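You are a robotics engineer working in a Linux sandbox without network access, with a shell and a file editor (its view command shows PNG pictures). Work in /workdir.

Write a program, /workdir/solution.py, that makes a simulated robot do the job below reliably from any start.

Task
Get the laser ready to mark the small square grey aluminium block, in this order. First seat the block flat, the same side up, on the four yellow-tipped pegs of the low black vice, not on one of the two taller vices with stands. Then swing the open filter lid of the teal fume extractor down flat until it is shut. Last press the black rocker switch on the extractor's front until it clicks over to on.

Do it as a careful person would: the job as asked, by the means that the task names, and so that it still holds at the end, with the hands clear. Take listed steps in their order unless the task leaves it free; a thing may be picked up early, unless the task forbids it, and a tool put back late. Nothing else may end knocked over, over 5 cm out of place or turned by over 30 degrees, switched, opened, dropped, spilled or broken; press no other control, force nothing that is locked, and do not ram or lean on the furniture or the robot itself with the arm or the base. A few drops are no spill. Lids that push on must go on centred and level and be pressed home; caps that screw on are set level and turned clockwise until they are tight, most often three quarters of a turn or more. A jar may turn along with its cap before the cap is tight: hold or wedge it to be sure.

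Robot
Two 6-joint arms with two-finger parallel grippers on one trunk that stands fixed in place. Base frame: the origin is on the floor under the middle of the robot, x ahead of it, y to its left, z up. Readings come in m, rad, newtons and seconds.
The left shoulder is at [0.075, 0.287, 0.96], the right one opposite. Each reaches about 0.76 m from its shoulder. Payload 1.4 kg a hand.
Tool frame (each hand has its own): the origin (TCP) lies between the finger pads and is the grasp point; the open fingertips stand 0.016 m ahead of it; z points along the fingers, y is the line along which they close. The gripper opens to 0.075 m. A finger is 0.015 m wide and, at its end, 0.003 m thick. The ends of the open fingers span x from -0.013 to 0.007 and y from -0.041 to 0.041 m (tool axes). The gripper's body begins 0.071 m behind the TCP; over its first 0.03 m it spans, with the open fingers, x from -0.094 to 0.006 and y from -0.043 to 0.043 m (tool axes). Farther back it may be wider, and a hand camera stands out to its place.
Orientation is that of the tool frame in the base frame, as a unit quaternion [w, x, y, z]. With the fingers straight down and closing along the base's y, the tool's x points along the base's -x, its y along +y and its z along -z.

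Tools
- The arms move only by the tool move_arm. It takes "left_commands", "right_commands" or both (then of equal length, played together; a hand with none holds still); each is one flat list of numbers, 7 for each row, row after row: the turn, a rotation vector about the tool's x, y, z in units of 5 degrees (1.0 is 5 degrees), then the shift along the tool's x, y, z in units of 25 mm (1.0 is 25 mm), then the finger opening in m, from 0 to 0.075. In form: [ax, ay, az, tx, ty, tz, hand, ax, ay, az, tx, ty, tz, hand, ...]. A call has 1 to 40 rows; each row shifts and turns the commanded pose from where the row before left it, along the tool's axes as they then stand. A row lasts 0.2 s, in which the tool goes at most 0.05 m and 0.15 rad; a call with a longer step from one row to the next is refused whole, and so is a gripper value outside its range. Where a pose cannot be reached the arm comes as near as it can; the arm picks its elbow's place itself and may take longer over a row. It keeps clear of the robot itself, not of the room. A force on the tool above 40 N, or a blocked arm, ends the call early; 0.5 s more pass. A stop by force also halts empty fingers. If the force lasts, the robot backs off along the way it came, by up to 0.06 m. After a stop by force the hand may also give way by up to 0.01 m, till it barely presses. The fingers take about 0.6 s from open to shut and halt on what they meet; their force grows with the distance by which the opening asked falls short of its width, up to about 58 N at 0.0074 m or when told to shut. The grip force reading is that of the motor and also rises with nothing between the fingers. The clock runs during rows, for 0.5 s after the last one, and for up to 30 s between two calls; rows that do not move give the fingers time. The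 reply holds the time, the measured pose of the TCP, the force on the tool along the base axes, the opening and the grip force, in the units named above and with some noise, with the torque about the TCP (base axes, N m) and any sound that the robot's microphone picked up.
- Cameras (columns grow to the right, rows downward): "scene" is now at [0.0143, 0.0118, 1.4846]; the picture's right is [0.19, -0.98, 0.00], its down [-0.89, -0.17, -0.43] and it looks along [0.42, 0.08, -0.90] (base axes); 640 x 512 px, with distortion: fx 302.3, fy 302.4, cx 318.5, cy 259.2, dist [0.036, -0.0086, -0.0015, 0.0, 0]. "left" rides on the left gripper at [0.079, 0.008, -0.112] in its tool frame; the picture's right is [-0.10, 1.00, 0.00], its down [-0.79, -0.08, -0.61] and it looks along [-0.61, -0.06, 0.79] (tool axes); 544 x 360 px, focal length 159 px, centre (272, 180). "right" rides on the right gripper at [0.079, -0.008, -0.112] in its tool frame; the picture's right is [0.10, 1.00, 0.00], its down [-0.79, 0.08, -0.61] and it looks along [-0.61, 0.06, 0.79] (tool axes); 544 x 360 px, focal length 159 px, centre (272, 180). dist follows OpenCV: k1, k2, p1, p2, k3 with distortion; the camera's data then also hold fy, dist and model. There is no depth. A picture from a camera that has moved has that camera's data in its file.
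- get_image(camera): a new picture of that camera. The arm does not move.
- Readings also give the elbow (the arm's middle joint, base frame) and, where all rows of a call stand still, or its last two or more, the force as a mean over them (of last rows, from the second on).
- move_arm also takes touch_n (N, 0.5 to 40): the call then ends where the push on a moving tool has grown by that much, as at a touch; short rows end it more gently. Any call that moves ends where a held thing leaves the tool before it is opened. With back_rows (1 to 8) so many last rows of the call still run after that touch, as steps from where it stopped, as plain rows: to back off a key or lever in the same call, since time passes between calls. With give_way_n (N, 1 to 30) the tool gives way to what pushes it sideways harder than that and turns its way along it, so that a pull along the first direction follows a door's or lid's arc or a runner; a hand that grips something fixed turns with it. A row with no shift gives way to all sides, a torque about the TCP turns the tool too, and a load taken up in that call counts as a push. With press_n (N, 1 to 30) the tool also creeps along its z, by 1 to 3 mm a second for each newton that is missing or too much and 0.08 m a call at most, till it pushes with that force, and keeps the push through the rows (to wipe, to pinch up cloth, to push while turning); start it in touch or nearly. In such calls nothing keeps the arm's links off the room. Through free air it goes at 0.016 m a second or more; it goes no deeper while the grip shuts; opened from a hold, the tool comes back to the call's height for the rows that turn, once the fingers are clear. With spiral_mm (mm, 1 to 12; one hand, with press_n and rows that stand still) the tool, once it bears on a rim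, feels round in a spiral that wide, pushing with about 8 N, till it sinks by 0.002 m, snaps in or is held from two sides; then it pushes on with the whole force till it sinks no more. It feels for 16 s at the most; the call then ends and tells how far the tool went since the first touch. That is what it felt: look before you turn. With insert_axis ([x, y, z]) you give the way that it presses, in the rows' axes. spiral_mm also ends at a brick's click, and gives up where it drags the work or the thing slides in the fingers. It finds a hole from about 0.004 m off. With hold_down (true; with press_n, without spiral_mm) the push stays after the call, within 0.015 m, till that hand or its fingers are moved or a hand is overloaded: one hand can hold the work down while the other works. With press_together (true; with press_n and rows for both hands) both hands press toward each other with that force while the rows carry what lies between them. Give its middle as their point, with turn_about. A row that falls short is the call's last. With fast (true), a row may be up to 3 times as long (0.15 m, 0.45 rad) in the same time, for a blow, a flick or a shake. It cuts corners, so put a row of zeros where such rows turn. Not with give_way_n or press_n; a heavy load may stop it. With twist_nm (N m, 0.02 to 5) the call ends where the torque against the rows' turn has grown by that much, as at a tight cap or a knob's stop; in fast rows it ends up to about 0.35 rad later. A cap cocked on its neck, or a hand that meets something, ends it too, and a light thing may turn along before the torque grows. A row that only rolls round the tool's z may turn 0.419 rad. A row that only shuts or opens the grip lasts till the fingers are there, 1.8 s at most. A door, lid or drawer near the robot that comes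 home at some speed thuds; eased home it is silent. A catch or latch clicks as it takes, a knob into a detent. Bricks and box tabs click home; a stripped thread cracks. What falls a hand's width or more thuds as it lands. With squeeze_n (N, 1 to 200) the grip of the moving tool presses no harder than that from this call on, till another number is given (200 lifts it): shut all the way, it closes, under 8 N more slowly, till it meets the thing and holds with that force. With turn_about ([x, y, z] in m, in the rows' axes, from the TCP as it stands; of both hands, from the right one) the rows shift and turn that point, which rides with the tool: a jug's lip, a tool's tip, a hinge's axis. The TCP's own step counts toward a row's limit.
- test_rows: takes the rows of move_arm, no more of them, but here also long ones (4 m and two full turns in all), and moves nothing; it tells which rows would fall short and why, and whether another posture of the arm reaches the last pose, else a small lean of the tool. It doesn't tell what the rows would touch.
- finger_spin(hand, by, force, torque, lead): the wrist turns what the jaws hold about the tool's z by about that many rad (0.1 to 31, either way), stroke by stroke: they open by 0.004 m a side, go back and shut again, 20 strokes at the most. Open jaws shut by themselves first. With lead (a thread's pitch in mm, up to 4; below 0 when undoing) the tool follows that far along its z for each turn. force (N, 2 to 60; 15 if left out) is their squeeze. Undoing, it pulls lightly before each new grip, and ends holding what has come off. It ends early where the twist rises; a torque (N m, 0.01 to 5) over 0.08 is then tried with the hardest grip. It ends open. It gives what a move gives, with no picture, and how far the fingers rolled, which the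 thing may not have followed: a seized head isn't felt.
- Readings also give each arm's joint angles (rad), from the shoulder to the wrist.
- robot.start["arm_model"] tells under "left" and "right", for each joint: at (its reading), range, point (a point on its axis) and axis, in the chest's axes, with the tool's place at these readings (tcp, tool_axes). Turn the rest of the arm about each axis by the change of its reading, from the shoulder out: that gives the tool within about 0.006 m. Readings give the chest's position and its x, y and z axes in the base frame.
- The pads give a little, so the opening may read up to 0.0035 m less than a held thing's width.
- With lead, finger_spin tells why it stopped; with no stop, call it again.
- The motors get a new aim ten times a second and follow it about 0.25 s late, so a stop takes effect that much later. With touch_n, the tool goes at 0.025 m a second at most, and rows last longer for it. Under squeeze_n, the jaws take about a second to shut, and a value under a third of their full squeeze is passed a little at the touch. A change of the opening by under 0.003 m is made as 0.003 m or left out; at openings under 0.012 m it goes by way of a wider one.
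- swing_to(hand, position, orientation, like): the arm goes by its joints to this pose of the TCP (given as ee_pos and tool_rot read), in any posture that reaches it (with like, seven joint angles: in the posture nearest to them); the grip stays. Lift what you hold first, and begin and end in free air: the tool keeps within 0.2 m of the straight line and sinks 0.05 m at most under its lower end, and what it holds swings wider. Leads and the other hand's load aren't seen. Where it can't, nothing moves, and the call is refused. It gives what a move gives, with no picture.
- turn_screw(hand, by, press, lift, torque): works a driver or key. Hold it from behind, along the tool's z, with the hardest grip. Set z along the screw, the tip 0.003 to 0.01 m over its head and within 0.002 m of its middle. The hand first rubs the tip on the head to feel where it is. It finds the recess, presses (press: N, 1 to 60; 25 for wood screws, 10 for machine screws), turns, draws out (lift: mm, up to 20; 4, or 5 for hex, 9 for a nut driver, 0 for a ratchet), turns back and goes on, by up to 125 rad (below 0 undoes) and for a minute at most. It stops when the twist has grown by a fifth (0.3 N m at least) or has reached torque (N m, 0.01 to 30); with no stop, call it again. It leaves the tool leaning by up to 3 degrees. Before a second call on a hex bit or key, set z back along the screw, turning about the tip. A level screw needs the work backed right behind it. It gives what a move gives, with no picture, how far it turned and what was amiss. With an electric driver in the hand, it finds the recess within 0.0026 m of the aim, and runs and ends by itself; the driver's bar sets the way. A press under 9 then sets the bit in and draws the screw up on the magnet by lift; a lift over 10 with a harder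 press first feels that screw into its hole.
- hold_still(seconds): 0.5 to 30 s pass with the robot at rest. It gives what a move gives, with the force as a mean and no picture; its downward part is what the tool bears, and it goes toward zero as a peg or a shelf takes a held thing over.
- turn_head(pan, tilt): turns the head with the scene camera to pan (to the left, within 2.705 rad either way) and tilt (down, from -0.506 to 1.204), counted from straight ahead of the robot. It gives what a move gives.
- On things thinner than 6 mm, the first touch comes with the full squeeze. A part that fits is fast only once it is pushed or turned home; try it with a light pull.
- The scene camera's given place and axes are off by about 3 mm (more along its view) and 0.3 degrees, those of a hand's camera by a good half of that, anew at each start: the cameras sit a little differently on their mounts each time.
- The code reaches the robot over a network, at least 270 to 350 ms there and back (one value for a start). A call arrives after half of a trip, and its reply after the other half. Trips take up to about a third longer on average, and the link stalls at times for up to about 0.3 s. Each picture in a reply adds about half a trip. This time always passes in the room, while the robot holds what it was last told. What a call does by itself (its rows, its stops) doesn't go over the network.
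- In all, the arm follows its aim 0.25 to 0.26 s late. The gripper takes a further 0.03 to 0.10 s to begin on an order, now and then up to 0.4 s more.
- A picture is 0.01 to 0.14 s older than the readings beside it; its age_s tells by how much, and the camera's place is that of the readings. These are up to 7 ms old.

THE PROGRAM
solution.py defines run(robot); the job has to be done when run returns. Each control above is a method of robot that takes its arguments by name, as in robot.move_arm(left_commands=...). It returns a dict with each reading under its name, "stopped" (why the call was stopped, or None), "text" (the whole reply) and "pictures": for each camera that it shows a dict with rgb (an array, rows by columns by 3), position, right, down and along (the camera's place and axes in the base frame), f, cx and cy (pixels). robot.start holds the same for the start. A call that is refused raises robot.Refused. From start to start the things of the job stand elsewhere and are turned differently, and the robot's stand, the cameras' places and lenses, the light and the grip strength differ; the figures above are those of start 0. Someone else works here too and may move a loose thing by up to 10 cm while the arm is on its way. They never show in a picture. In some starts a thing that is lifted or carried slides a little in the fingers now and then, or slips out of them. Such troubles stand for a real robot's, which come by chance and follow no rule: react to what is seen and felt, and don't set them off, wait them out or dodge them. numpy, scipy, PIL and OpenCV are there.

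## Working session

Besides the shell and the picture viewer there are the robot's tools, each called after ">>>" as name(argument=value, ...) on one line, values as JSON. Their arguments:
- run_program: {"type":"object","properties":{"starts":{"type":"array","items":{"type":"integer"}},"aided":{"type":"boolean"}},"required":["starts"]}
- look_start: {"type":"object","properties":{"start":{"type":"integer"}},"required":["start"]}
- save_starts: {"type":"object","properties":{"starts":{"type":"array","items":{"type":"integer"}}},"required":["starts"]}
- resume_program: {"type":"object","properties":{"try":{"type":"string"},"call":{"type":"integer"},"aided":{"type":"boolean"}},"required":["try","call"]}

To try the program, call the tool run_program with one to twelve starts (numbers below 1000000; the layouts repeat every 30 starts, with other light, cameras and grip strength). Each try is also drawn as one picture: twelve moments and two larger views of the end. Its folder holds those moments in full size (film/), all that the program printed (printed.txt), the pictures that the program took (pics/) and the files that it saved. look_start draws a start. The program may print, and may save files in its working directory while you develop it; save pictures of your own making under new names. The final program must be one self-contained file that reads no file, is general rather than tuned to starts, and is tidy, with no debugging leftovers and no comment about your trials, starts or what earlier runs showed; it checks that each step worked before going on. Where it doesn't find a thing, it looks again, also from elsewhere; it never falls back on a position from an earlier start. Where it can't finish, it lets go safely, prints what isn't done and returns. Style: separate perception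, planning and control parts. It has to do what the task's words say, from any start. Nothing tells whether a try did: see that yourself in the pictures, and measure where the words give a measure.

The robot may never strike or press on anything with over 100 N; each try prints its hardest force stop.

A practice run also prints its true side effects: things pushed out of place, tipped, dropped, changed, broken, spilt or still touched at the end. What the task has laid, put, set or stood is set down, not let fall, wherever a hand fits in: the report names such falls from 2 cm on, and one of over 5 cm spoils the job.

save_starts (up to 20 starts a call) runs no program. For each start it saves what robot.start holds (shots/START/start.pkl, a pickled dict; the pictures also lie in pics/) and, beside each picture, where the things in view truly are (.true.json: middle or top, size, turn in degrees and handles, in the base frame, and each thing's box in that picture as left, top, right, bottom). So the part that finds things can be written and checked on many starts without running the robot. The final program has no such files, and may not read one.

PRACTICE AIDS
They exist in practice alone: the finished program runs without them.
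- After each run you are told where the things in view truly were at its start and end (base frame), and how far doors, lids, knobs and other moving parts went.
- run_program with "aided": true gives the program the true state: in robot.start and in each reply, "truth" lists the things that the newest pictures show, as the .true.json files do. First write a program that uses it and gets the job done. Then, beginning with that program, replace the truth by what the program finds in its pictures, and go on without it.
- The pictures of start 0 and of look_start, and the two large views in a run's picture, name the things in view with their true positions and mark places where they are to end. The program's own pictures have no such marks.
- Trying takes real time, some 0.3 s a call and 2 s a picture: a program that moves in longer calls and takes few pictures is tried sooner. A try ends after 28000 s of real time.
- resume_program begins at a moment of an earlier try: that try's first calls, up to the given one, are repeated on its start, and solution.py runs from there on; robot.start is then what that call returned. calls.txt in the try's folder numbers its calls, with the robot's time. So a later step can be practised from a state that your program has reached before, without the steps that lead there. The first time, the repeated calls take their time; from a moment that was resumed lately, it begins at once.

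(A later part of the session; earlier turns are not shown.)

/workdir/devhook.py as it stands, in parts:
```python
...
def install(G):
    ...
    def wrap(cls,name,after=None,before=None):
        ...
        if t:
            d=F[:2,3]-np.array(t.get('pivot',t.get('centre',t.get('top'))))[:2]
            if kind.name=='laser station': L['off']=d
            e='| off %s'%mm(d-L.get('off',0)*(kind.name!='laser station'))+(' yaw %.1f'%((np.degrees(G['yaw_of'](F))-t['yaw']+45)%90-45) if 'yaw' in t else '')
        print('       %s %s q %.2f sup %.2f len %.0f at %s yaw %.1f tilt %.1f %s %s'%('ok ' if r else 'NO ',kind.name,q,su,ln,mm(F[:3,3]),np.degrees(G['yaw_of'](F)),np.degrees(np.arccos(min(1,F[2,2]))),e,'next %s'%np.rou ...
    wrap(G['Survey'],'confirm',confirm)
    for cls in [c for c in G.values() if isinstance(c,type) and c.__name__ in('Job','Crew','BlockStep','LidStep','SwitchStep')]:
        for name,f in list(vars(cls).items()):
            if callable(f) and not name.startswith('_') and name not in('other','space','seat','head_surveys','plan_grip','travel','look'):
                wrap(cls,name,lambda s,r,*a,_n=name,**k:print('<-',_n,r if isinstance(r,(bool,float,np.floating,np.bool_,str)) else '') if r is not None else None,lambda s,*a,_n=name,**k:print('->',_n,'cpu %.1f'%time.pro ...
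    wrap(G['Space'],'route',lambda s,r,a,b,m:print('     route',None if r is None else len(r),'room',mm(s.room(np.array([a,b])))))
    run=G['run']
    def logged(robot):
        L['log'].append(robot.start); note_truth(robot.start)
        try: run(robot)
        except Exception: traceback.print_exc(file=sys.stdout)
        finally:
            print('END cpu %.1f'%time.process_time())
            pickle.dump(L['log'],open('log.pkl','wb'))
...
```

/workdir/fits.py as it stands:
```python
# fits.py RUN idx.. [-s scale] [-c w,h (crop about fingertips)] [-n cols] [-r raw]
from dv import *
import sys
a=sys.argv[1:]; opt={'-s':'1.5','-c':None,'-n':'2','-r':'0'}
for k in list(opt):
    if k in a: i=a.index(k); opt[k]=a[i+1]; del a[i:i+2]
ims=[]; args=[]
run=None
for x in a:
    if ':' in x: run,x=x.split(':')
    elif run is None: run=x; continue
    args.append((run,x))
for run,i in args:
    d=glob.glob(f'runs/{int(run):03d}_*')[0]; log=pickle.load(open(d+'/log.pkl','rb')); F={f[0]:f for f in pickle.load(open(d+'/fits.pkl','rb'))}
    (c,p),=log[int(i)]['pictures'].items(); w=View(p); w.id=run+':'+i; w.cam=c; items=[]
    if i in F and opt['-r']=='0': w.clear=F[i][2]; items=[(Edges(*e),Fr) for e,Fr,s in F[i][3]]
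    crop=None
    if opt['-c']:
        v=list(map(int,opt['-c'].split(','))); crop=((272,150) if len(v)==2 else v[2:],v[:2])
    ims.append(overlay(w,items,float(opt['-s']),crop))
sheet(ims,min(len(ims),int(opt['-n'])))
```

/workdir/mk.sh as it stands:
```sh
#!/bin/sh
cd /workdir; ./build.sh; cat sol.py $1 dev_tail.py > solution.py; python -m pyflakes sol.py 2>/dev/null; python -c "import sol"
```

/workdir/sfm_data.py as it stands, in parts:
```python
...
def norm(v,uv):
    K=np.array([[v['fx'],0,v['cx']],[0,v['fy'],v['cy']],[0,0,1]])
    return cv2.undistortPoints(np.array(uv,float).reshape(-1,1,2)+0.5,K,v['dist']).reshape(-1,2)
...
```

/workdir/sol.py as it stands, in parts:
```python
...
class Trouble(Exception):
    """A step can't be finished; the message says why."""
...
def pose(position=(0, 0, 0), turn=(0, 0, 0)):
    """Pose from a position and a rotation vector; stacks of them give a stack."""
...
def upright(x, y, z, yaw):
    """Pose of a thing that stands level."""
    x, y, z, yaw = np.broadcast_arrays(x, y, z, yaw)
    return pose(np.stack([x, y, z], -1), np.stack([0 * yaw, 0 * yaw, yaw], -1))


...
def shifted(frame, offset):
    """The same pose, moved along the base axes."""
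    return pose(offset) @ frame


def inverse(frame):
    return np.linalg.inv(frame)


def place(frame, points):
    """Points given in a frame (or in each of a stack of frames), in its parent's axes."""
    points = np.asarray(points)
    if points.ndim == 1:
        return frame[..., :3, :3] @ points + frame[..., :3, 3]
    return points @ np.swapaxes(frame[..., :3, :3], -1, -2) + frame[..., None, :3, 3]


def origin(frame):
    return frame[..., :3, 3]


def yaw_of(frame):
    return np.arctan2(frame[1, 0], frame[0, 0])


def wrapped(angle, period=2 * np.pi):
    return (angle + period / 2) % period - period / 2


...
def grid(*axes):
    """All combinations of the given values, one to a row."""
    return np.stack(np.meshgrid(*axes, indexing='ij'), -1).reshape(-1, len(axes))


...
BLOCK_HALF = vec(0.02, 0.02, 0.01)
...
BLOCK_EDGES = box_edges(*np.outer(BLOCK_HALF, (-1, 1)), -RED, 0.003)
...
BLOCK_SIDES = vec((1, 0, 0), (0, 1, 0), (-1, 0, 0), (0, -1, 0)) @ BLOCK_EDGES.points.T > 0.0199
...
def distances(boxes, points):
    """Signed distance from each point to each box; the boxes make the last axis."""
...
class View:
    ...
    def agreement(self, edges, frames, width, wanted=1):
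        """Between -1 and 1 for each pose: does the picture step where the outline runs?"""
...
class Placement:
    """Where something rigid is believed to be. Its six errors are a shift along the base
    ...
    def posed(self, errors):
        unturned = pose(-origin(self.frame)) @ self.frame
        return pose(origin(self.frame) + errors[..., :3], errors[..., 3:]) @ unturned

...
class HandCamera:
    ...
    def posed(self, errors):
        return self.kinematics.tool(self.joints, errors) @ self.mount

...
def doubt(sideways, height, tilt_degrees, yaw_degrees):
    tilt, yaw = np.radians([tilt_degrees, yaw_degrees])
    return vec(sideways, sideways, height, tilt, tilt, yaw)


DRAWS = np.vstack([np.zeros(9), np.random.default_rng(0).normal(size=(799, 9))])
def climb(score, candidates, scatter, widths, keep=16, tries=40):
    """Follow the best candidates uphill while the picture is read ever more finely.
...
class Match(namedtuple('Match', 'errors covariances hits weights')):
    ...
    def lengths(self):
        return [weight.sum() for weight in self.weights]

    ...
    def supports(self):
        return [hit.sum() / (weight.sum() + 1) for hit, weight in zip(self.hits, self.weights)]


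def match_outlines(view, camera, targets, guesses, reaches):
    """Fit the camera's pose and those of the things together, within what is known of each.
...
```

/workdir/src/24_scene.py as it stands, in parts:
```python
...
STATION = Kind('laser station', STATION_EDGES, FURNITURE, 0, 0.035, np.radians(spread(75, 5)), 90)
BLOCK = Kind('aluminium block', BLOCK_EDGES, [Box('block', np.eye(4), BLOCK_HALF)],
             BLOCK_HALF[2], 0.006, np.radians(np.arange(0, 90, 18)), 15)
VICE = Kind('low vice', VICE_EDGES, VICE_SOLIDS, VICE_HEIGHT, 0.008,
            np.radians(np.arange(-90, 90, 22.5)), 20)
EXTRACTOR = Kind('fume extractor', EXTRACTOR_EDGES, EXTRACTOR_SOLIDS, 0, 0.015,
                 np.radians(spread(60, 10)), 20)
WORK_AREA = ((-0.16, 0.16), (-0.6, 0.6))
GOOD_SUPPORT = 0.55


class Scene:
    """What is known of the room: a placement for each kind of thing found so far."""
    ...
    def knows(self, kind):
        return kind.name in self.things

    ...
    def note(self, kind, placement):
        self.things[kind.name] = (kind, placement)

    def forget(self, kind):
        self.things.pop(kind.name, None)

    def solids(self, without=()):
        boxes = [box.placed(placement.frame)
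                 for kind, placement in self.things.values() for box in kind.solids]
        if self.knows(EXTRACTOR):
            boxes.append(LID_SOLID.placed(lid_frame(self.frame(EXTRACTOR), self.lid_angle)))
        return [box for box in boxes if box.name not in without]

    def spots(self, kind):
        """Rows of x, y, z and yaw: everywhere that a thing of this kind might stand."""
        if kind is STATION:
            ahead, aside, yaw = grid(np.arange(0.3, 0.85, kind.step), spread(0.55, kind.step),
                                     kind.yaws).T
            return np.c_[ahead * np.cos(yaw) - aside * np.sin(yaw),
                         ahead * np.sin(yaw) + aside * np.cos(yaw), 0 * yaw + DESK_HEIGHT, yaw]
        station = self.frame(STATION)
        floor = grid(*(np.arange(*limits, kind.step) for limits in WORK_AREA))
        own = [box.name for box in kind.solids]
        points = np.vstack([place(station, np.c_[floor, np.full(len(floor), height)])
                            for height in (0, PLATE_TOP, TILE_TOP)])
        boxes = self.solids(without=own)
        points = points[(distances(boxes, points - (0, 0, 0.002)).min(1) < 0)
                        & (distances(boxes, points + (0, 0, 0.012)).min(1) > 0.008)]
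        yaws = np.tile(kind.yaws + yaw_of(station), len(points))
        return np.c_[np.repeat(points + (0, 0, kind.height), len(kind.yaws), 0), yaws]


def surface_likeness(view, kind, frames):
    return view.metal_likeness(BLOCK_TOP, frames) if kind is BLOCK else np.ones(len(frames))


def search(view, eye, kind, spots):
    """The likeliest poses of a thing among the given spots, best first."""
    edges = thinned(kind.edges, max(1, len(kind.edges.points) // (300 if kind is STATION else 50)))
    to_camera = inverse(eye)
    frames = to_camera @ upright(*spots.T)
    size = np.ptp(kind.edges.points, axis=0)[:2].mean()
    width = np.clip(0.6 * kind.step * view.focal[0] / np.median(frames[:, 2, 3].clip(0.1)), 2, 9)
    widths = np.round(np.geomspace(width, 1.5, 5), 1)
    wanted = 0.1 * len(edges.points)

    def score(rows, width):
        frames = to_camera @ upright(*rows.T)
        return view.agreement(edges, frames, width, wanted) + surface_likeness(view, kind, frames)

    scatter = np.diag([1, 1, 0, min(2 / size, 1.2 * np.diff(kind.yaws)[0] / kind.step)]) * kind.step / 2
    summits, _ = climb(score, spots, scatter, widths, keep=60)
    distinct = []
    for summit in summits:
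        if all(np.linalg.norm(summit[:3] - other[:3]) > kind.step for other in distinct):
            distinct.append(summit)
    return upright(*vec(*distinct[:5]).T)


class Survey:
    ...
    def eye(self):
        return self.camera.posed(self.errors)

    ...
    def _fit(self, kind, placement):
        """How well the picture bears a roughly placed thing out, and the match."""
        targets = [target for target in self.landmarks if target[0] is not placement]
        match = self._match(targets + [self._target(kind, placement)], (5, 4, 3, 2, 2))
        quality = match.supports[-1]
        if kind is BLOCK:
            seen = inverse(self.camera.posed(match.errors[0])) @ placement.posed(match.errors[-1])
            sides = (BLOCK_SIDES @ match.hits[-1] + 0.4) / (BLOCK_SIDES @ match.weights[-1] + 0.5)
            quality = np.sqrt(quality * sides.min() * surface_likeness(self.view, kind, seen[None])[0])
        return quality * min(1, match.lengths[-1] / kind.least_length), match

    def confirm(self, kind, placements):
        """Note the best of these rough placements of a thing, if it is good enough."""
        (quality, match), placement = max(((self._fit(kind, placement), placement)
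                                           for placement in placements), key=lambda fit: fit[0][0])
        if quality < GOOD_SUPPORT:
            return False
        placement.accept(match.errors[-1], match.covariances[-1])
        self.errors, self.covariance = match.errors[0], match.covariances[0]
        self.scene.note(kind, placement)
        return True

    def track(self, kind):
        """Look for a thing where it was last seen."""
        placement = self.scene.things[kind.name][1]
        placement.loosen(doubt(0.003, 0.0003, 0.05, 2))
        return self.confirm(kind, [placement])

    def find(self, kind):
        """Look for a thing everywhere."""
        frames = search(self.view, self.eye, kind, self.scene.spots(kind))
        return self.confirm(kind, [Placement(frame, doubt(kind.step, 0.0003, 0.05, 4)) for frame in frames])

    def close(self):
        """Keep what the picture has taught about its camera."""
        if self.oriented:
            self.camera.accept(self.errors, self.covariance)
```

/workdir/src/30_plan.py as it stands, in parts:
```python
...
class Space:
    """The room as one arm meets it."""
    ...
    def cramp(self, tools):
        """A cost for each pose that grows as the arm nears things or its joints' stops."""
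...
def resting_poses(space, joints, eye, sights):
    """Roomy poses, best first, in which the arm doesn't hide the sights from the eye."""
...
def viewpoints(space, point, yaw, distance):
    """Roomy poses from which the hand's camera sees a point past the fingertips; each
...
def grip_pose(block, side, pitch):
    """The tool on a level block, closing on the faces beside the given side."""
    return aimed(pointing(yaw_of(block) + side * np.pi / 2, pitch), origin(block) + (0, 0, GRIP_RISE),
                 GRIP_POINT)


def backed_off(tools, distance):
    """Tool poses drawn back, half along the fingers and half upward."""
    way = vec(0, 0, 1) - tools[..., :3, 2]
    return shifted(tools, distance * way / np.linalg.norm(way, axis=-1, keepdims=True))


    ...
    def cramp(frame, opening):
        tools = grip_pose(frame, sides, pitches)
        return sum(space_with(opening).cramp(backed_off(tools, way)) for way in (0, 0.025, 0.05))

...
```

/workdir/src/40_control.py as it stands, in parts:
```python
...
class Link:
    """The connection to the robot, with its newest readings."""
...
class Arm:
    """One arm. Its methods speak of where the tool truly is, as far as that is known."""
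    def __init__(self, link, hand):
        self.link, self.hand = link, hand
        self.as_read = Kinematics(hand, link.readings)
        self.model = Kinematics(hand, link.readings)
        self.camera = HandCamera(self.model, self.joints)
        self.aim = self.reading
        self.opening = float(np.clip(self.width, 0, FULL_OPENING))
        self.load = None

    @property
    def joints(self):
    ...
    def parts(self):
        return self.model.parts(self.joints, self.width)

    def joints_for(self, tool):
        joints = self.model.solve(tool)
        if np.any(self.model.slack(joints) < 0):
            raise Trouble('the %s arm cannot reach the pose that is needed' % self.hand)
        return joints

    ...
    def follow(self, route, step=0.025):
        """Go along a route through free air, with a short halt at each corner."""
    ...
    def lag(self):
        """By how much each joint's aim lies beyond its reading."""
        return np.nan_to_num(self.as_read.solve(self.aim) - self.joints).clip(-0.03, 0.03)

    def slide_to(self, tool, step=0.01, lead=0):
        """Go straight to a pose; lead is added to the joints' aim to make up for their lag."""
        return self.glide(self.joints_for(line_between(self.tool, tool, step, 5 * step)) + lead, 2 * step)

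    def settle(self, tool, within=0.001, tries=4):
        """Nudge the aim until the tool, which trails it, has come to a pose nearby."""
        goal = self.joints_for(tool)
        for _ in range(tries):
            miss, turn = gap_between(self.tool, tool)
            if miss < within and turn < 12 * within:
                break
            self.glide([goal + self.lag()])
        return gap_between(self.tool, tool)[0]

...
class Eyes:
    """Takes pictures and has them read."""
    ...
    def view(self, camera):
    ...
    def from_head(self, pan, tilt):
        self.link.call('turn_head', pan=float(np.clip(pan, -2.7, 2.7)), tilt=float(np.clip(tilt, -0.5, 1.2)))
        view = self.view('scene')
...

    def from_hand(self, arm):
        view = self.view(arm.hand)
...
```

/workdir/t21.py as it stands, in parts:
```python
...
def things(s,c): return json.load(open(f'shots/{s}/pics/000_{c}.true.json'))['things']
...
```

```bash
cd /workdir; python - <<'E'
p='src/24_scene.py'; s=open(p).read()
s=s.replace("""        boxes = self.solids(without=own)
        points = points[(distances(boxes, points - (0, 0, 0.002)).min(1) < 0)
                        & (distances(boxes, points + (0, 0, 0.012)).min(1) > 0.008)]
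""","""        boxes = self.solids(without=own)
        feet = points[:, None] + grid((-0.012, 0.012), (-0.012, 0.012), (-0.002,))
        points = points[(distances(boxes, feet).min(-1).max(-1) < 0)
                        & (distances(boxes, points + (0, 0, 0.012)).min(-1) > 0.008)]
""")
s=s.replace("""        quality = match.supports[-1]
        if kind is BLOCK:
            seen = inverse(self.camera.posed(match.errors[0])) @ placement.posed(match.errors[-1])
            sides = (BLOCK_SIDES @ match.hits[-1] + 0.4) / (BLOCK_SIDES @ match.weights[-1] + 0.5)
            quality = np.sqrt(quality * sides.min() * surface_likeness(self.view, kind, seen[None])[0])
        return quality * min(1, match.lengths[-1] / kind.least_length), match
""","""        seen = inverse(self.camera.posed(match.errors[0])) @ placement.posed(match.errors[-1])
        return quality_of(self.view, kind, seen, match), match
""")
s=s.replace('''def search(view''','''def quality_of(view, kind, frame, match):
    """Between 0 and 1: how well the picture bears out the last thing of a match."""
    quality = match.supports[-1]
    if kind is BLOCK:
        sides = (BLOCK_SIDES @ match.hits[-1] + 0.4) / (BLOCK_SIDES @ match.weights[-1] + 0.5)
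        quality = np.sqrt(quality * sides.min() * surface_likeness(view, kind, frame[None])[0])
    return quality * min(1, match.lengths[-1] / kind.least_length)


def search(view''')
s=s.replace('''    def close(self):''','''    def held_block(self, load):
        """The block's pose in the tool's axes, as it may have slid since it was last known
        there; None if the picture doesn't show it."""
        camera = Placement(self.camera.mount, doubt(1e-5, 1e-5, 0.001, 0.001))
        block = Placement(load, (0.005, 0.0015, 0.005, *np.radians([1.5, 8, 1.5])))
        root = np.sqrt(block.covariance)

        def seen(errors):
            return inverse(camera.frame) @ block.posed(errors)

        def score(errors, width):
            return (self.view.agreement(BLOCK_EDGES, seen(errors), width, 5)
                    + 0.5 * surface_likeness(self.view, BLOCK, seen(errors))
                    - 0.01 * np.sum((errors / root.diagonal()) ** 2, 1))

        summits, _ = climb(score, 1.3 * DRAWS[:, :6] @ root, 0.4 * root, (4, 3, 2, 1.5))
        match = match_outlines(self.view, camera, [(block, BLOCK_EDGES)],
                               [np.zeros(6), summits[0]], (4, 3, 2, 2))
        quality = quality_of(self.view, BLOCK, seen(match.errors[-1]), match)
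        return block.posed(match.errors[-1]) if quality > 0.4 else None

    def close(self):''')
s=s.replace("GOOD_SUPPORT = 0.55","GOOD_SUPPORT = 0.55\nGOOD_QUALITY = 0.5").replace("if quality < GOOD_SUPPORT:","if quality < GOOD_QUALITY:")
open(p,'w').write(s)
E
cat > src/45_crew.py <<'E'


HEAD_TILT = 0.9
HEAD_SWEEP = ((0, 0), (0.45, -0.1), (-0.45, -0.1), (0, 0.2), (1.0, 0), (-1.0, 0))


class Crew:
    """Arms, eyes and what is known of the room, working together."""

    def __init__(self, robot):
        self.link = Link(robot)
        self.scene = Scene()
        self.arms = [Arm(self.link, hand) for hand in ('left', 'right')]
        self.eyes = Eyes(self.link, self.arms, self.scene)

    def other(self, arm):
        return self.arms[arm is self.arms[0]]

    def space(self, arm, opening=None, without=()):
        return Space(arm.model, self.scene.solids(without), self.other(arm).parts(),
                     arm.opening if opening is None else opening, arm.load)

    def travel(self, arm, tool, margin):
        """Go to a pose through free air. False if there is no way."""
        route = self.space(arm).route(arm.joints, arm.joints_for(tool), margin)
        if route is None:
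            return False
        arm.resting = False
        if not arm.follow(route):
            raise Trouble('the %s arm met something on its way' % arm.hand)
        return True

    def rest(self, *arms):
        """Draw arms back to where they neither touch nor hide anything."""
        sights = place(self.scene.frame(STATION),
                       grid((-0.15, -0.05, 0.05), np.arange(-0.42, 0.35, 0.04), (0.02,)))
        for arm in (arm for arm in arms if not arm.resting):
            tools = resting_poses(self.space(arm), arm.joints, self.eyes.head_place, sights)
            if not any(self.travel(arm, tool, 0.03) for tool in tools[:6]):
                raise Trouble('there is no free way back for the %s arm' % arm.hand)
            arm.resting = True

    def head_surveys(self):
        """Readings of the head's picture: toward the station first, then all round."""
        pan = self.link.readings['head pan, tilt'][0]
        if self.eyes.station_pan is not None:
            pan = self.eyes.station_pan
        for more_pan, more_tilt in HEAD_SWEEP:
            yield self.eyes.from_head(pan + more_pan, HEAD_TILT + more_tilt)

    def find_station(self):
        self.scene.forget(STATION)
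        if not any(survey.find(STATION) for survey in self.head_surveys()):
            raise Trouble('the laser station is nowhere to be seen')
        frame = self.scene.frame(STATION)
        self.scene.note(STATION, Placement(frame, doubt(1e-4, 1e-4, 0.01, 0.01)))
        self.eyes.station_pan = np.arctan2(frame[1, 3] - 0.1, frame[0, 3])

    def scan(self, *kinds):
        """Look round with the head, the arms out of the way. Gives the things not found."""
        self.rest(*self.arms)
        for survey in self.head_surveys():
            kinds = [kind for kind in kinds if not (survey.oriented and survey.find(kind))]
            if not kinds:
                break
        return kinds

    def get_bearings(self):
        self.find_station()
        self.rest(*self.arms)
        self.find_station()
        for kind in self.scan(EXTRACTOR, VICE):
            raise Trouble('could not find the ' + kind.name)

    def look(self, arm, *kinds):
        """Take a picture with the hand. True if it shows all of these things."""
        survey = self.eyes.from_hand(arm)
        found = all([survey.track(kind) or survey.oriented and survey.find(kind) for kind in kinds])
        if arm.load is not None:
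            load = survey.held_block(arm.load)
            arm.load = arm.load if load is None else load
        survey.close()
        return found

    def inspect(self, arm, point, *kinds, distance=0.1, tries=3):
        """Look at a point from one side after another until these things are seen."""
        tools = viewpoints(self.space(arm), point, yaw_of(self.scene.frame(STATION)), distance)
        return any(self.travel(arm, tool, 0.025) and self.look(arm, *kinds)
                   for tool in islice(tools, tries))
E
cat > src/50_block.py <<'E'


# =============================================================================
# Step 1: the block
# =============================================================================

RELEASE_OPENING = 0.056
SEAT_TOLERANCE = 0.004


def seat_of(scene):
    return scene.frame(VICE) @ pose((0, 0, BLOCK_HALF[2]))


def is_seated(scene):
    block = inverse(seat_of(scene)) @ scene.frame(BLOCK)
    return np.linalg.norm(origin(block)) < SEAT_TOLERANCE and block[2, 2] > np.cos(np.radians(4))


def plan_grip(crew, arm):
    return best_grip(lambda opening: crew.space(arm, opening, ['block']),
                     crew.scene.frame(BLOCK), seat_of(crew.scene))


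def holds_block(arm):
    return abs(arm.width - 2 * BLOCK_HALF[0] + 0.001) < 0.004


def find_block(crew):
    """Get a close look at the block, wherever it now lies. Gives the arm that suits it."""
    scene = crew.scene
    for _ in range(3):
        if scene.knows(BLOCK) or not crew.scan(BLOCK):
            arm = min(crew.arms, key=lambda arm: plan_grip(crew, arm))
            crew.rest(crew.other(arm))
            if crew.inspect(arm, origin(scene.frame(BLOCK)), BLOCK):
                return arm
            scene.forget(BLOCK)
    raise Trouble('could not find the aluminium block')


def close_in(crew, arm, grip):
    """Bring the open fingers round the block, by sight. False if it isn't where it was."""
    planned = crew.scene.frame(BLOCK)
    arm.opening = grip.opening
    if not crew.travel(arm, backed_off(grip_pose(planned, grip.side, grip.pitch), 0.045), 0.012):
        raise Trouble('there is no free way to the block')
    for distance in (0.022, 0, None):
        seen = crew.look(arm, BLOCK)
        block = crew.scene.frame(BLOCK)
        turn = wrapped(yaw_of(block) - yaw_of(planned), np.pi / 2)
        if not seen or np.linalg.norm(origin(block) - origin(planned)) > 0.008 or abs(turn) > 0.15:
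            return False
        if distance is not None:
            level = upright(*origin(block), yaw_of(planned) + turn)
            tool = backed_off(grip_pose(level, grip.side, grip.pitch), distance)
            arm.slide_to(tool, 0.006, arm.lag() * (distance == 0))
            arm.settle(tool)
    return True


def let_go(arm):
    """Open the fingers where they are, and draw them back."""
    arm.grip(max(arm.opening, RELEASE_OPENING))
    arm.load = None
    arm.slide_to(backed_off(arm.tool, 0.05))


def pick_up(crew, arm):
    """True if the block is in the hand and lifted."""
    grip = plan_grip(crew, arm)
    if close_in(crew, arm, grip):
        arm.grip(0)
    if not (arm.opening == 0 and holds_block(arm)):
        arm.opening = grip.opening
        let_go(arm)
        return False
    load = inverse(arm.tool) @ crew.scene.frame(BLOCK)
    arm.load = squared_up(load)
    crew.scene.forget(BLOCK)
    arm.slide_to(shifted(arm.tool, (0, 0, 0.02)))
    crew.look(arm)
    return holds_block(arm)


def put_down(crew, arm):
    """Set the block on the pegs, by sight. False if it got lost on the way."""
    def tools(height):
        return seat_of(crew.scene) @ upright(0, 0, height, np.arange(4) * np.pi / 2) @ inverse(arm.load)

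    space = crew.space(arm, RELEASE_OPENING)
    space.load = None
    side = sum(space.cramp(backed_off(tools(0), way)) for way in (0, 0.025, 0.05)).argmin()
    if not crew.travel(arm, tools(0.016)[side], 0.012):
        raise Trouble('there is no free way to the vice')
    for height in (0.006, -0.003):
        if not holds_block(arm):
            return False
        crew.look(arm, VICE)
        arm.slide_to(tools(height)[side], 0.004, arm.lag())
        if height > 0:
            arm.settle(tools(height)[side])
    crew.look(arm, VICE)
    crew.scene.note(BLOCK, Placement(arm.tool @ arm.load, doubt(0.002, 0.002, 1, 2)))
    let_go(arm)
    crew.look(arm, BLOCK)
    return True


def seat_block(crew):
    for _ in range(8):
        arm = find_block(crew)
        if is_seated(crew.scene):
            return
        if pick_up(crew, arm):
            put_down(crew, arm)
        if arm.load is not None:
            arm.load, arm.opening = None, RELEASE_OPENING
    raise Trouble('the block could not be seated')
E
cat > src/90_run.py <<'E'


def run(robot):
    crew = Crew(robot)
    try:
        crew.get_bearings()
        seat_block(crew)
        crew.rest(*crew.arms)
    except Trouble as trouble:
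        print('Not done:', trouble)
E
rm src/50_job.py
python - <<'E'
p='/workdir/src/30_plan.py'; s=open(p).read()
s=s.replace('''def backed_off(''','''def squared_up(load):
    """The block's pose in the tool's axes once the closing fingers have centred it."""
    across = max(np.vstack([load[:3, :2].T, -load[:3, :2].T]), key=lambda axis: axis[1])
    return pose(origin(load) * (1, 0, 1), np.cross(across, (0, 1, 0))) @ pose(-origin(load)) @ load


def backed_off(''')
open(p,'w').write(s)
p='/workdir/src/40_control.py'; s=open(p).read()
s=s.replace("        self.load = None\n","        self.load = None\n        self.resting = False\n")
s=s.replace("within=0.001, tries=4","within=0.0015, tries=2")
open(p,'w').write(s)
p='/workdir/devhook.py'; s=open(p).read()
s=s.replace("""    wrap(G['Space'],'route'""","""    def wrapf(name):
        f=G.get(name)
        if f is None: return
        def w(*a,**k):
            print('->',name,'cpu %.1f'%time.process_time()); r=f(*a,**k)
            if r is not None: print('<-',name,r if isinstance(r,(bool,float,np.floating,np.bool_,str)) else getattr(r,'hand',''))
            return r
        G[name]=w
    for n in 'seat_block find_block close_in let_go pick_up put_down is_seated shut_lid switch_on push_lid lid_is_shut press_rocker'.split(): wrapf(n)
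    bg=G['best_grip']
    def best_grip(*a,**k):
        r=bg(*a,**k); print('     grip',np.round(r,3)); return r
    G['best_grip']=best_grip
    qo=G['quality_of']
    def quality_of(*a,**k):
        L['q']=qo(*a,**k); return L['q']
    G['quality_of']=quality_of
    def held(self,r,load):
        M=L['match']; e=M.errors[-1]; t=L['truth'].get('aluminium block'); x=''
        if r is not None:
            B=self.eye@np.linalg.inv(self.camera.mount)@r; x='at %s tilt %.1f'%(mm(B[:3,3]),np.degrees(np.arccos(min(1,B[2,2]))))
            if t: x+=' | off %s'%mm(B[:3,3]-np.array(t['centre'])-np.r_[L.get('off',[0,0]),0])
        print('       held q %.2f sup %.2f len %.0f slid %s %s sd %s %s'%(L['q'],M.supports[-1],M.lengths[-1],mm(e[:3]),dg(e[3:]),mm(np.sqrt(M.covariances[-1].diagonal()))[[0,2,4]],x))
    wrap(G['Survey'],'held_block',held)
    wrap(G['Space'],'route'""")
s=s.replace("('other','space','seat','head_surveys','plan_grip','travel','look')","('other','space','seat','head_surveys','plan_grip','travel','look','rest')")
open(p,'w').write(s)
E
./mk.sh
```

```text
(no output)
```

>>> run_program(starts=[0], aided=true)

```text
start 0: the program ran to its end; ended at 97 s after 43 calls; force stops 0; side effects: alu block tipped; alu block was dropped, not set down; picture: runs/008_start0/film.png
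truly, at the start (base frame, m): aluminium block middle [0.358, 0.334, 0.76], turned 75.0 degrees; flat peg vice pegs top [0.42, 0.224, 0.824], turned -90.0 degrees; extractor filter lid middle [0.57, -0.251, 0.854], turned to 80.0 degrees (shut 0.0, open 88.0); extractor switch middle [0.526, -0.163, 0.804], turned to -12.0 degrees (shut -12.0, open 12.0); lens cap middle [0.472, 0.129, 1.09], turned -90.0 degrees; flat peg vice screw middle [0.42, 0.177, 0.802], turned to 0.0 degrees (shut 0.0, open 360.0); key strap middle [0.494, -0.297, 1.098]; flat peg vice jaw middle [0.42, 0.204, 0.811], slid to -0.0 (shut -0.018, open 0.002); mouse menu button middle [0.433, -0.154, 0.775], slid to -0.0 (shut 0.0, open 0.001); mouse click button middle [0.436, -0.177, 0.775], slid to -0.0 (shut 0.0, open 0.001); flat peg vice middle [0.42, 0.222, 0.811], turned -90.0 degrees; laser key middle [0.472, -0.35, 1.113], turned to -0.0 degrees (shut 0.0, open 90.0); wireless mouse middle [0.453, -0.164, 0.767], turned -83.0 degrees; wooden stick middle [0.439, -0.082, 0.753], turned -90.0 degrees; long hex key middle [0.454, -0.097, 0.752], turned -90.0 degrees; white backing tile middle [0.492, 0.156, 0.78], turned -90.0 degrees
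truly, at the end (base frame, m): aluminium block middle [0.516, 0.229, 0.794], turned -29.0 degrees; flat peg vice pegs top [0.42, 0.224, 0.824], turned -90.0 degrees; extractor filter lid middle [0.57, -0.251, 0.854], turned to 80.0 degrees (shut 0.0, open 88.0); extractor switch middle [0.526, -0.163, 0.804], turned to -12.0 degrees (shut -12.0, open 12.0); tray side clamp middle [0.491, 0.309, 0.976], slid to 0.0 (shut 0.0, open 0.064); lens locker door middle [0.456, 0.517, 0.827], turned to 0.0 degrees (shut 0.0, open 100.0); key strap middle [0.494, -0.297, 1.098]; white plastic block middle [0.381, 0.468, 0.757], turned -90.0 degrees; laser key middle [0.472, -0.35, 1.113], turned to -0.0 degrees (shut 0.0, open 90.0); laptop tray middle [0.532, 0.512, 0.985], turned to 0.0 degrees (shut 0.0, open 40.0); stop screw middle [0.388, 0.272, 0.779], turned -90.0 degrees; emergency stop middle [0.469, -0.405, 1.116], slid to 0.0 (shut 0.0, open 0.007); aluminium lens locker middle [0.523, 0.504, 0.831], turned -90.0 degrees; flat peg vice middle [0.42, 0.222, 0.811], turned -90.0 degrees; flat peg vice jaw middle [0.42, 0.204, 0.811], slid to 0.0 (shut -0.018, open 0.002); spare key middle [0.531, -0.312, 1.174], turned -91.0 degrees
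truly, parts that move: extractor filter lid turns from 0 (shut) to 88 (open) degrees: 80 at the start, 80 to 80 on the way, 80 at the end; extractor switch turns from -12 (shut) to 12 (open) degrees: -12 at the start, -12 to -12 on the way, -12 at the end; flat peg vice screw turns from 0 (shut) to 360 (open) degrees: 0 at the start, 0 to 0 on the way, -0 at the end; flat peg vice jaw slides from -18 (shut) to 2 (open) mm: -0 at the start, -0 to -0 on the way, 0 at the end; mouse menu button slides from 0 (shut) to 1 (open) mm: -0 at the start, -0 to -0 on the way, -0 at the end; mouse click button slides from 0 (shut) to 1 (open) mm: -0 at the start, -0 to -0 on the way, -0 at the end; laser key turns from 0 (shut) to 90 (open) degrees: -0 at the start, -0 to -0 on the way, -0 at the end; tray side clamp slides from 0 (shut) to 64 (open) mm: 0 at the start, 0 to 0 on the way, 0 at the end
, -5.6] w 56.6/2N
  35 PIC hand oriented False sup [0.32 0.48] len [127.   4.] corr [ 3.4 -0.2 -0.7] [ 0.2 -0.1  0.6]
       NO  aluminium block q 0.27 sup 0.49 len 47 at [434.9 215.  868.1] yaw -179.4 tilt 2.9 | off [-86.4 -11.1] yaw 29.6 
<- put_down True
-> find_block cpu 8.4
     grip [1.351 2.    0.873 0.064]
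     grip [50627.582     3.        1.134     0.064]
-> inspect cpu 8.5
     route 2 room [-13.4  54.8]
  36 l rows 20 tool [375.2 219.1 963.5] lag [0.4 2.1 1.2] [-0.1  0.4  0.4] F [3.6, -3.6, 2.6] w 56.2/0N
  37 PIC hand oriented True sup [0.76 0.81] len [180.  31.] corr [ 0.4  0.2 -0.9] [-0.1 -0.2 -0. ]
       NO  aluminium block q 0.15 sup 0.32 len 44 at [432.6 222.1 867.9] yaw 179.5 tilt 2.9 | off [-88.6  -4. ] yaw 28.5 
       ok  aluminium block q 0.60 sup 0.70 len 15 at [443.  426.1 760. ] yaw -2.1 tilt 0.0 | off [-78.2 200. ] yaw 26.9 next [0.54 0.43]
<- inspect True
<- find_block left
-> is_seated cpu 9.9
<- is_seated False
-> pick_up cpu 9.9
     grip [19.744  0.     1.134  0.048]
-> close_in cpu 9.9
     route 2 room [56.5  7.8]
  38 l rows 16 tool [412.5 428.5 809.5] lag [1.2 1.5 3.5] [-0.2  0.1 -0.4] F [-0.5, 1.1, 2.7] w 48.4/0N
  39 PIC hand oriented False sup [0.5 0. ] len [113.   0.] corr [-1.8 -4.5  3.4] [-0.2  0.3 -1.5]
       NO  aluminium block q 0.05 sup 0.10 len 43 at [442.4 427.8 759.9] yaw -2.8 tilt 0.0 | off [-78.9 201.6] yaw 26.2 
<- close_in False
-> let_go cpu 10.5
  40 l rows 3 tool [411.9 429.1 809.3] lag [0.9 1.8 3.6] [-0.2  0.1 -0.3] F [0.1, -0.5, 1.6] w 56.2/0N
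  41 l rows 6 tool [387.5 432.5 852.4] lag [2.7 3.1 1.1] [-0.  -0.3 -0.1] F [1.5, 0.2, -2.3] w 56.2/0N
<- pick_up False
-> find_block cpu 10.5
     grip [19.744  0.     1.134  0.048]
     grip [  inf 0.    0.    0.048]
-> inspect cpu 10.6
     route 2 room [19.9 44. ]
  42 l rows 10 tool [381.4 411.  923.6] lag [-1.4  0.9 -0.4] [ 0.1  0.4 -0.1] F [-0.2, 1.2, -1.8] w 56.2/0N
  43 PIC hand oriented True sup [0.87 0.49] len [166.  22.] corr [ 0.5 -2.5 -0. ] [ 0.   0.4 -0.5]
       NO  aluminium block q 0.09 sup 0.28 len 50 at [444.6 431.2 760. ] yaw -2.2 tilt 0.0 | off [-76.6 205. ] yaw 26.8 
       ok  aluminium block q 0.80 sup 0.86 len 32 at [522.6 226.3 794. ] yaw 61.1 tilt 0.0 | off [1.3 0.2] yaw 0.1 next [0.3  0.28]
<- inspect True
<- find_block left
-> is_seated cpu 11.8
<- is_seated False
-> pick_up cpu 11.8
     grip [7.894 3.    0.349 0.064]
-> close_in cpu 11.9
     route None room [44.6  4. ]
Not done: there is no free way to the block
END cpu 13.3
```

```bash
cd /workdir; sed -n 1,90p runs/008_start0/printed.txt
```

```text
-> get_bearings cpu 0.4
-> find_station cpu 0.4
       ok  laser station q 0.81 sup 0.81 len 161 at [497.6 153.7 750. ] yaw 0.1 tilt 0.0 | off [ 5.6 -2.3] yaw 0.1 next [0.39 0.35]
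     route 3 room [39.3 66.3]
   3 l rows 31 tool [ 320.8  393.  1058.2] lag [-1.8 -2.3 -1.7] [0.5 0.4 0.1] F [-3.4, -1.7, -2.3] w 74.9/0N
     route 1 room [66.  59.9]
   4 r rows 7 tool [ 333.7 -251.1 1058.1] lag [-1.1  0.8 -1.8] [-0.   0.4  0.1] F [2.2, 0.9, 1.2] w 74.9/0N
-> find_station cpu 2.5
       ok  laser station q 0.86 sup 0.86 len 385 at [497.3 153.1 750. ] yaw 0.0 tilt 0.0 | off [ 5.3 -2.9] yaw 0.0 next [0.48 0.46]
-> scan cpu 3.7
   8 PIC scene oriented True sup [0.87] len [385.] corr [0.1 0.  1.8] [-0.   0.1 -0. ]
       ok  fume extractor q 0.92 sup 0.92 len 33 at [ 535.2 -166.2  750. ] yaw -4.5 tilt 0.0 | off [ 0.9 -0.4] next [0.85 0.37]
       ok  low vice q 0.74 sup 0.74 len 33 at [424.6 220.5 838. ] yaw 90.8 tilt 0.0 | off [-0.7 -0.6] yaw 0.8 next [0.51 0.37]
<- scan 
-> seat_block cpu 4.6
-> find_block cpu 4.6
-> scan cpu 4.6
  10 PIC scene oriented True sup [0.87 0.94] len [375.  34.] corr [0.1 0.  1.8] [-0.   0.1 -0. ]
       ok  aluminium block q 0.68 sup 0.72 len 24 at [363.2 331.3 760. ] yaw -15.1 tilt 0.0 | off [-0.1  0.1] yaw -0.1 next [0.41 0.4 ]
<- scan 
     grip [4.95  1.    0.698 0.064]
     grip [1110.195    1.       1.134    0.048]
-> inspect cpu 5.6
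     route 1 room [66.2 41.1]
  11 l rows 10 tool [362.2 332.2 906.8] lag [0.9 1.3 4.3] [-0.6 -0.4 -0.5] F [-0.4, 0.4, 1.6] w 74.9/0N
  12 PIC hand oriented True sup [0.86 0.67] len [306.  24.] corr [ 1.6 -0.7 -3.5] [ 2.1 -2.5  1.6]
       ok  aluminium block q 0.68 sup 0.79 len 45 at [363.3 331.1 760. ] yaw -14.8 tilt 0.0 | off [ 0. -0.] yaw 0.2 
<- inspect True
<- find_block left
-> is_seated cpu 5.8
<- is_seated False
-> pick_up cpu 5.8
     grip [5.205 1.    0.698 0.064]
-> close_in cpu 5.8
     route 1 room [34.7 19.3]
  13 l rows 15 tool [359.1 309.6 814.5] lag [ 1.2 -1.2  1.7] [ 0.3  0.5 -0.1] F [0.5, 1.6, 0.9] w 64.0/0N
  14 PIC hand oriented True sup [0.81 0.  ] len [60.  0.] corr [ 1.3 -1.7 -0.3] [ 0.2  0.1 -0. ]
       ok  aluminium block q 0.57 sup 0.71 len 38 at [363.2 331.2 759.9] yaw -14.4 tilt 0.0 | off [-0.1  0.1] yaw 0.6 
  15 l rows 5 tool [361.6 316.8 793.6] lag [ 2.1 -2.3  2.9] [ 0.6  0.4 -0.5] F [0.2, -0.2, 1.6] w 64.0/0N
  16 l rows 1 tool [359.7 318.2 790. ] lag [ 1.6 -2.6  1.2] [ 0.5  0.8 -0.3] F [-0.5, -0.9, 1.0] w 64.0/0N
     settled [-0.3 -0.7 -1.2] [-0.   0.3  0.1]
  17 PIC hand oriented True sup [0.73 0.  ] len [55.  0.] corr [ 0.5 -0.7 -0.4] [ 0.1 -0.   0.3]
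       ok  aluminium block q 0.53 sup 0.70 len 30 at [362.7 331.4 759.7] yaw -14.2 tilt 0.0 | off [-0.6  0.2] yaw 0.8 
  18 l rows 4 tool [362.8 326.3 770.2] lag [ 2.5 -2.5  0.7] [ 0.5  0.4 -0.3] F [1.3, -0.5, 2.5] w 64.0/0N
     settled [ 1.3 -0.1 -0.1] [ 0.  -0.3  0.1]
  19 PIC hand oriented False sup [0.75 0.  ] len [49.  0.] corr [-0.4  0.2 -0.1] [ 0. -0.  0.]
       ok  aluminium block q 0.58 sup 0.76 len 28 at [362.6 331.1 759.7] yaw -14.2 tilt 0.0 | off [-0.6 -0. ] yaw 0.8 
<- close_in True
  20 l rows 3 tool [361.7 326.8 769.7] lag [ 2.  -2.1  0.4] [ 0.5  0.4 -0.1] F [0.5, -1.8, 3.2] w 39.4/58N
  21 l rows 3 tool [356.7 326.7 784.2] lag [-5.1  0.3 -5.6] [-0.7  0.2  0.8] F [1.0, 0.4, -2.6] w 39.4/58N
  22 PIC hand oriented True sup [0.82 0.  ] len [62.  0.] corr [-0.5  0.1 -0.4] [0.1 0.  0. ]
       held q 0.64 sup 0.69 len 32 slid [-3.4 -0.5 -2.2] [ 0.4 12.1 -0.7] sd [ 1.6  2.2 13.7] at [357.9 332.  777.6] tilt 12.4 | off [-1.4 -0.1  3.6]
<- pick_up True
-> put_down cpu 6.6
     route 3 room [ 3.3 16. ]
  23 l rows 18 tool [414.6 223.8 862.9] lag [-3.2  2.5 -6.3] [-0.8  1.4 -0.1] F [1.3, -0.7, 1.1] w 39.4/58N
  24 PIC hand oriented True sup [0.73 0.71] len [152.  28.] corr [-0.7  3.4 -1. ] [0.1 0.  0.4]
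       NO  low vice q 0.42 sup 0.42 len 76 at [423.9 220.5 838. ] yaw 89.9 tilt 0.0 | off [-1.4 -0.7] yaw -0.1 
       ok  low vice q 0.64 sup 0.64 len 83 at [424.5 220.2 838. ] yaw 0.1 tilt 0.0 | off [-0.7 -0.9] yaw 0.1 next [0.31 0.21]
       held q 0.75 sup 0.91 len 35 slid [ 2.4 -0.4  3.6] [ -0.1 -11.2  -0.2] sd [ 0.9  1.4 16.3] at [421.8 226.7 852.7] tilt 9.7 | off [-0.5  0.6 -0.3]
  27 l rows 81 tool [431.  228.3 881.6] lag [ 0.8  3.9 12.9] [-1.5  0.5 -0.1] F [-6.9, -1.9, 3.8] w 39.4/58N
  28 l rows 1 tool [428.8 226.9 881.5] lag [ 4.3  4.9 27. ] [-2.6  0.6  0.5] F [-10.6, -2.3, 7.2] w 39.4/58N
  29 l rows 1 tool [428.8 226.9 881. ] lag [ 6.2  5.3 30.7] [-2.6  0.5  0.4] F [-5.7, -0.5, 10.1] w 39.4/58N
     settled [ 3.5  0.5 16.7] [-1.4  0.   1. ]
  30 PIC hand oriented False sup [0.48 0.58] len [174.  16.] corr [2.7 8.7 2.1] [0.2 0.7 0.7]
       NO  low vice q 0.38 sup 0.38 len 75 at [425.9 221.5 837.9] yaw 0.0 tilt 0.0 | off [0.6 0.4] yaw 0.0 
       held q 0.95 sup 0.97 len 34 slid [-2.1 -0.2  2.5] [-0.2 -1.   0.3] sd [ 1.   1.5 14.7] at [431.1 226.2 872.2] tilt 3.0 | off [-1.2  4.1 -1.8]
  31 l rows 8 tool [431.5 227.2 879.2] lag [12.8  3.3 40. ] [-4.2 -0.6  1.1] F [-9.5, -1.6, 12.4] w 39.4/58N
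  32 PIC hand oriented False sup [0.5 0.5] len [172.  14.] corr [2.1 8.6 3. ] [0.1 0.7 0.6]
       NO  low vice q 0.37 sup 0.37 len 75 at [426.1 221.4 837.8] yaw 0.1 tilt 0.0 | off [0.8 0.2] yaw 0.1 
       held q 0.95 sup 0.97 len 34 slid [-0.2  0.1  0.7] [ 0.  -0.1  0.1] sd [ 1.   1.5 14.7] at [433.6 225.8 871. ] tilt 3.8 | off [-1.6  3.7 -2. ]
-> let_go cpu 8.2
  33 l rows 3 tool [431.5 227.2 879.2] lag [12.8  3.1 40. ] [-4.2 -0.6  1.1] F [-9.3, -1.4, 12.8] w 56.2/0N
  34 l rows 7 tool [426.3 243.  915.5] lag [ -4.   -1.6 -10.4] [ 1.2 -0.  -0.8] F [2.3, -2.6, -5.6] w 56.6/2N
  35 PIC hand oriented False sup [0.32 0.48] len [127.   4.] corr [ 3.4 -0.2 -0.7] [ 0.2 -0.1  0.6]
       NO  aluminium block q 0.27 sup 0.49 len 47 at [434.9 215.  868.1] yaw -179.4 tilt 2.9 | off [-86.4 -11.1] yaw 29.6 
<- put_down True
-> find_block cpu 8.4
     grip [1.351 2.    0.873 0.064]
     grip [50627.582     3.        1.134     0.064]
-> inspect cpu 8.5
     route 2 room [-13.4  54.8]
  36 l rows 20 tool [375.2 219.1 963.5] lag [0.4 2.1 1.2] [-0.1  0.4  0.4] F [3.6, -3.6, 2.6] w 56.2/0N
  37 PIC hand oriented True sup [0.76 0.81] len [180.  31.] corr [ 0.4  0.2 -0.9] [-0.1 -0.2 -0. ]
       NO  aluminium block q 0.15 sup 0.32 len 44 at [432.6 222.1 867.9] yaw 179.5 tilt 2.9 | off [-88.6  -4. ] yaw 28.5 
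       ok  aluminium block q 0.60 sup 0.70 len 15 at [443.  426.1 760. ] yaw -2.1 tilt 0.0 | off [-78.2 200. ] yaw 26.9 next [0.54 0.43]
<- inspect True
<- find_block left
-> is_seated cpu 9.9
<- is_seated False
```

View /workdir/runs/008_start0/film.png

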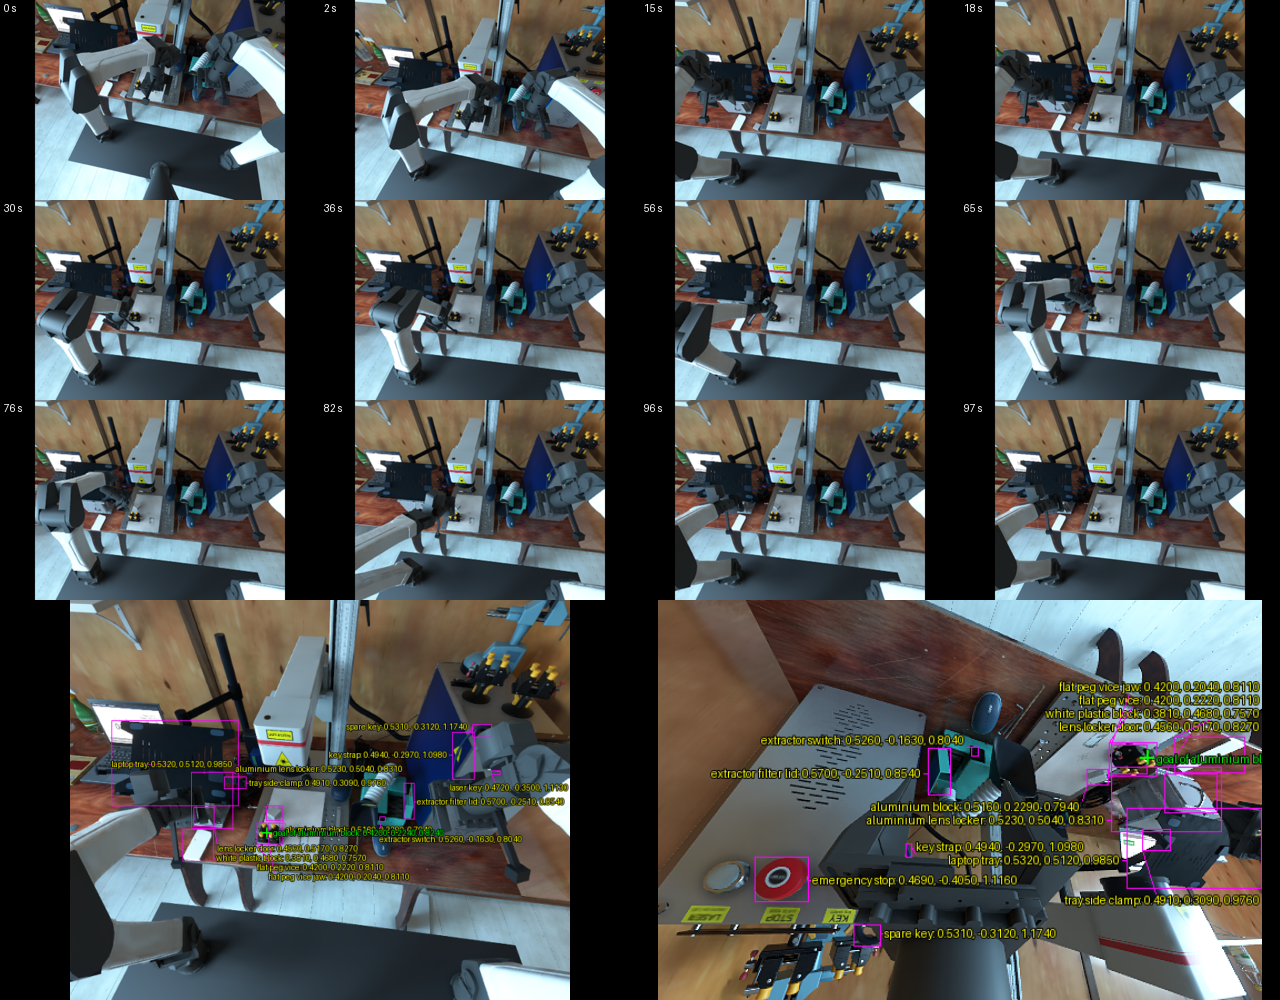

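```bash
cd /workdir; python fits.py 8 14 19 22 24 30 37 -s 3 -c 220,150,272,160 -n 2
```

```text
(no output)
```

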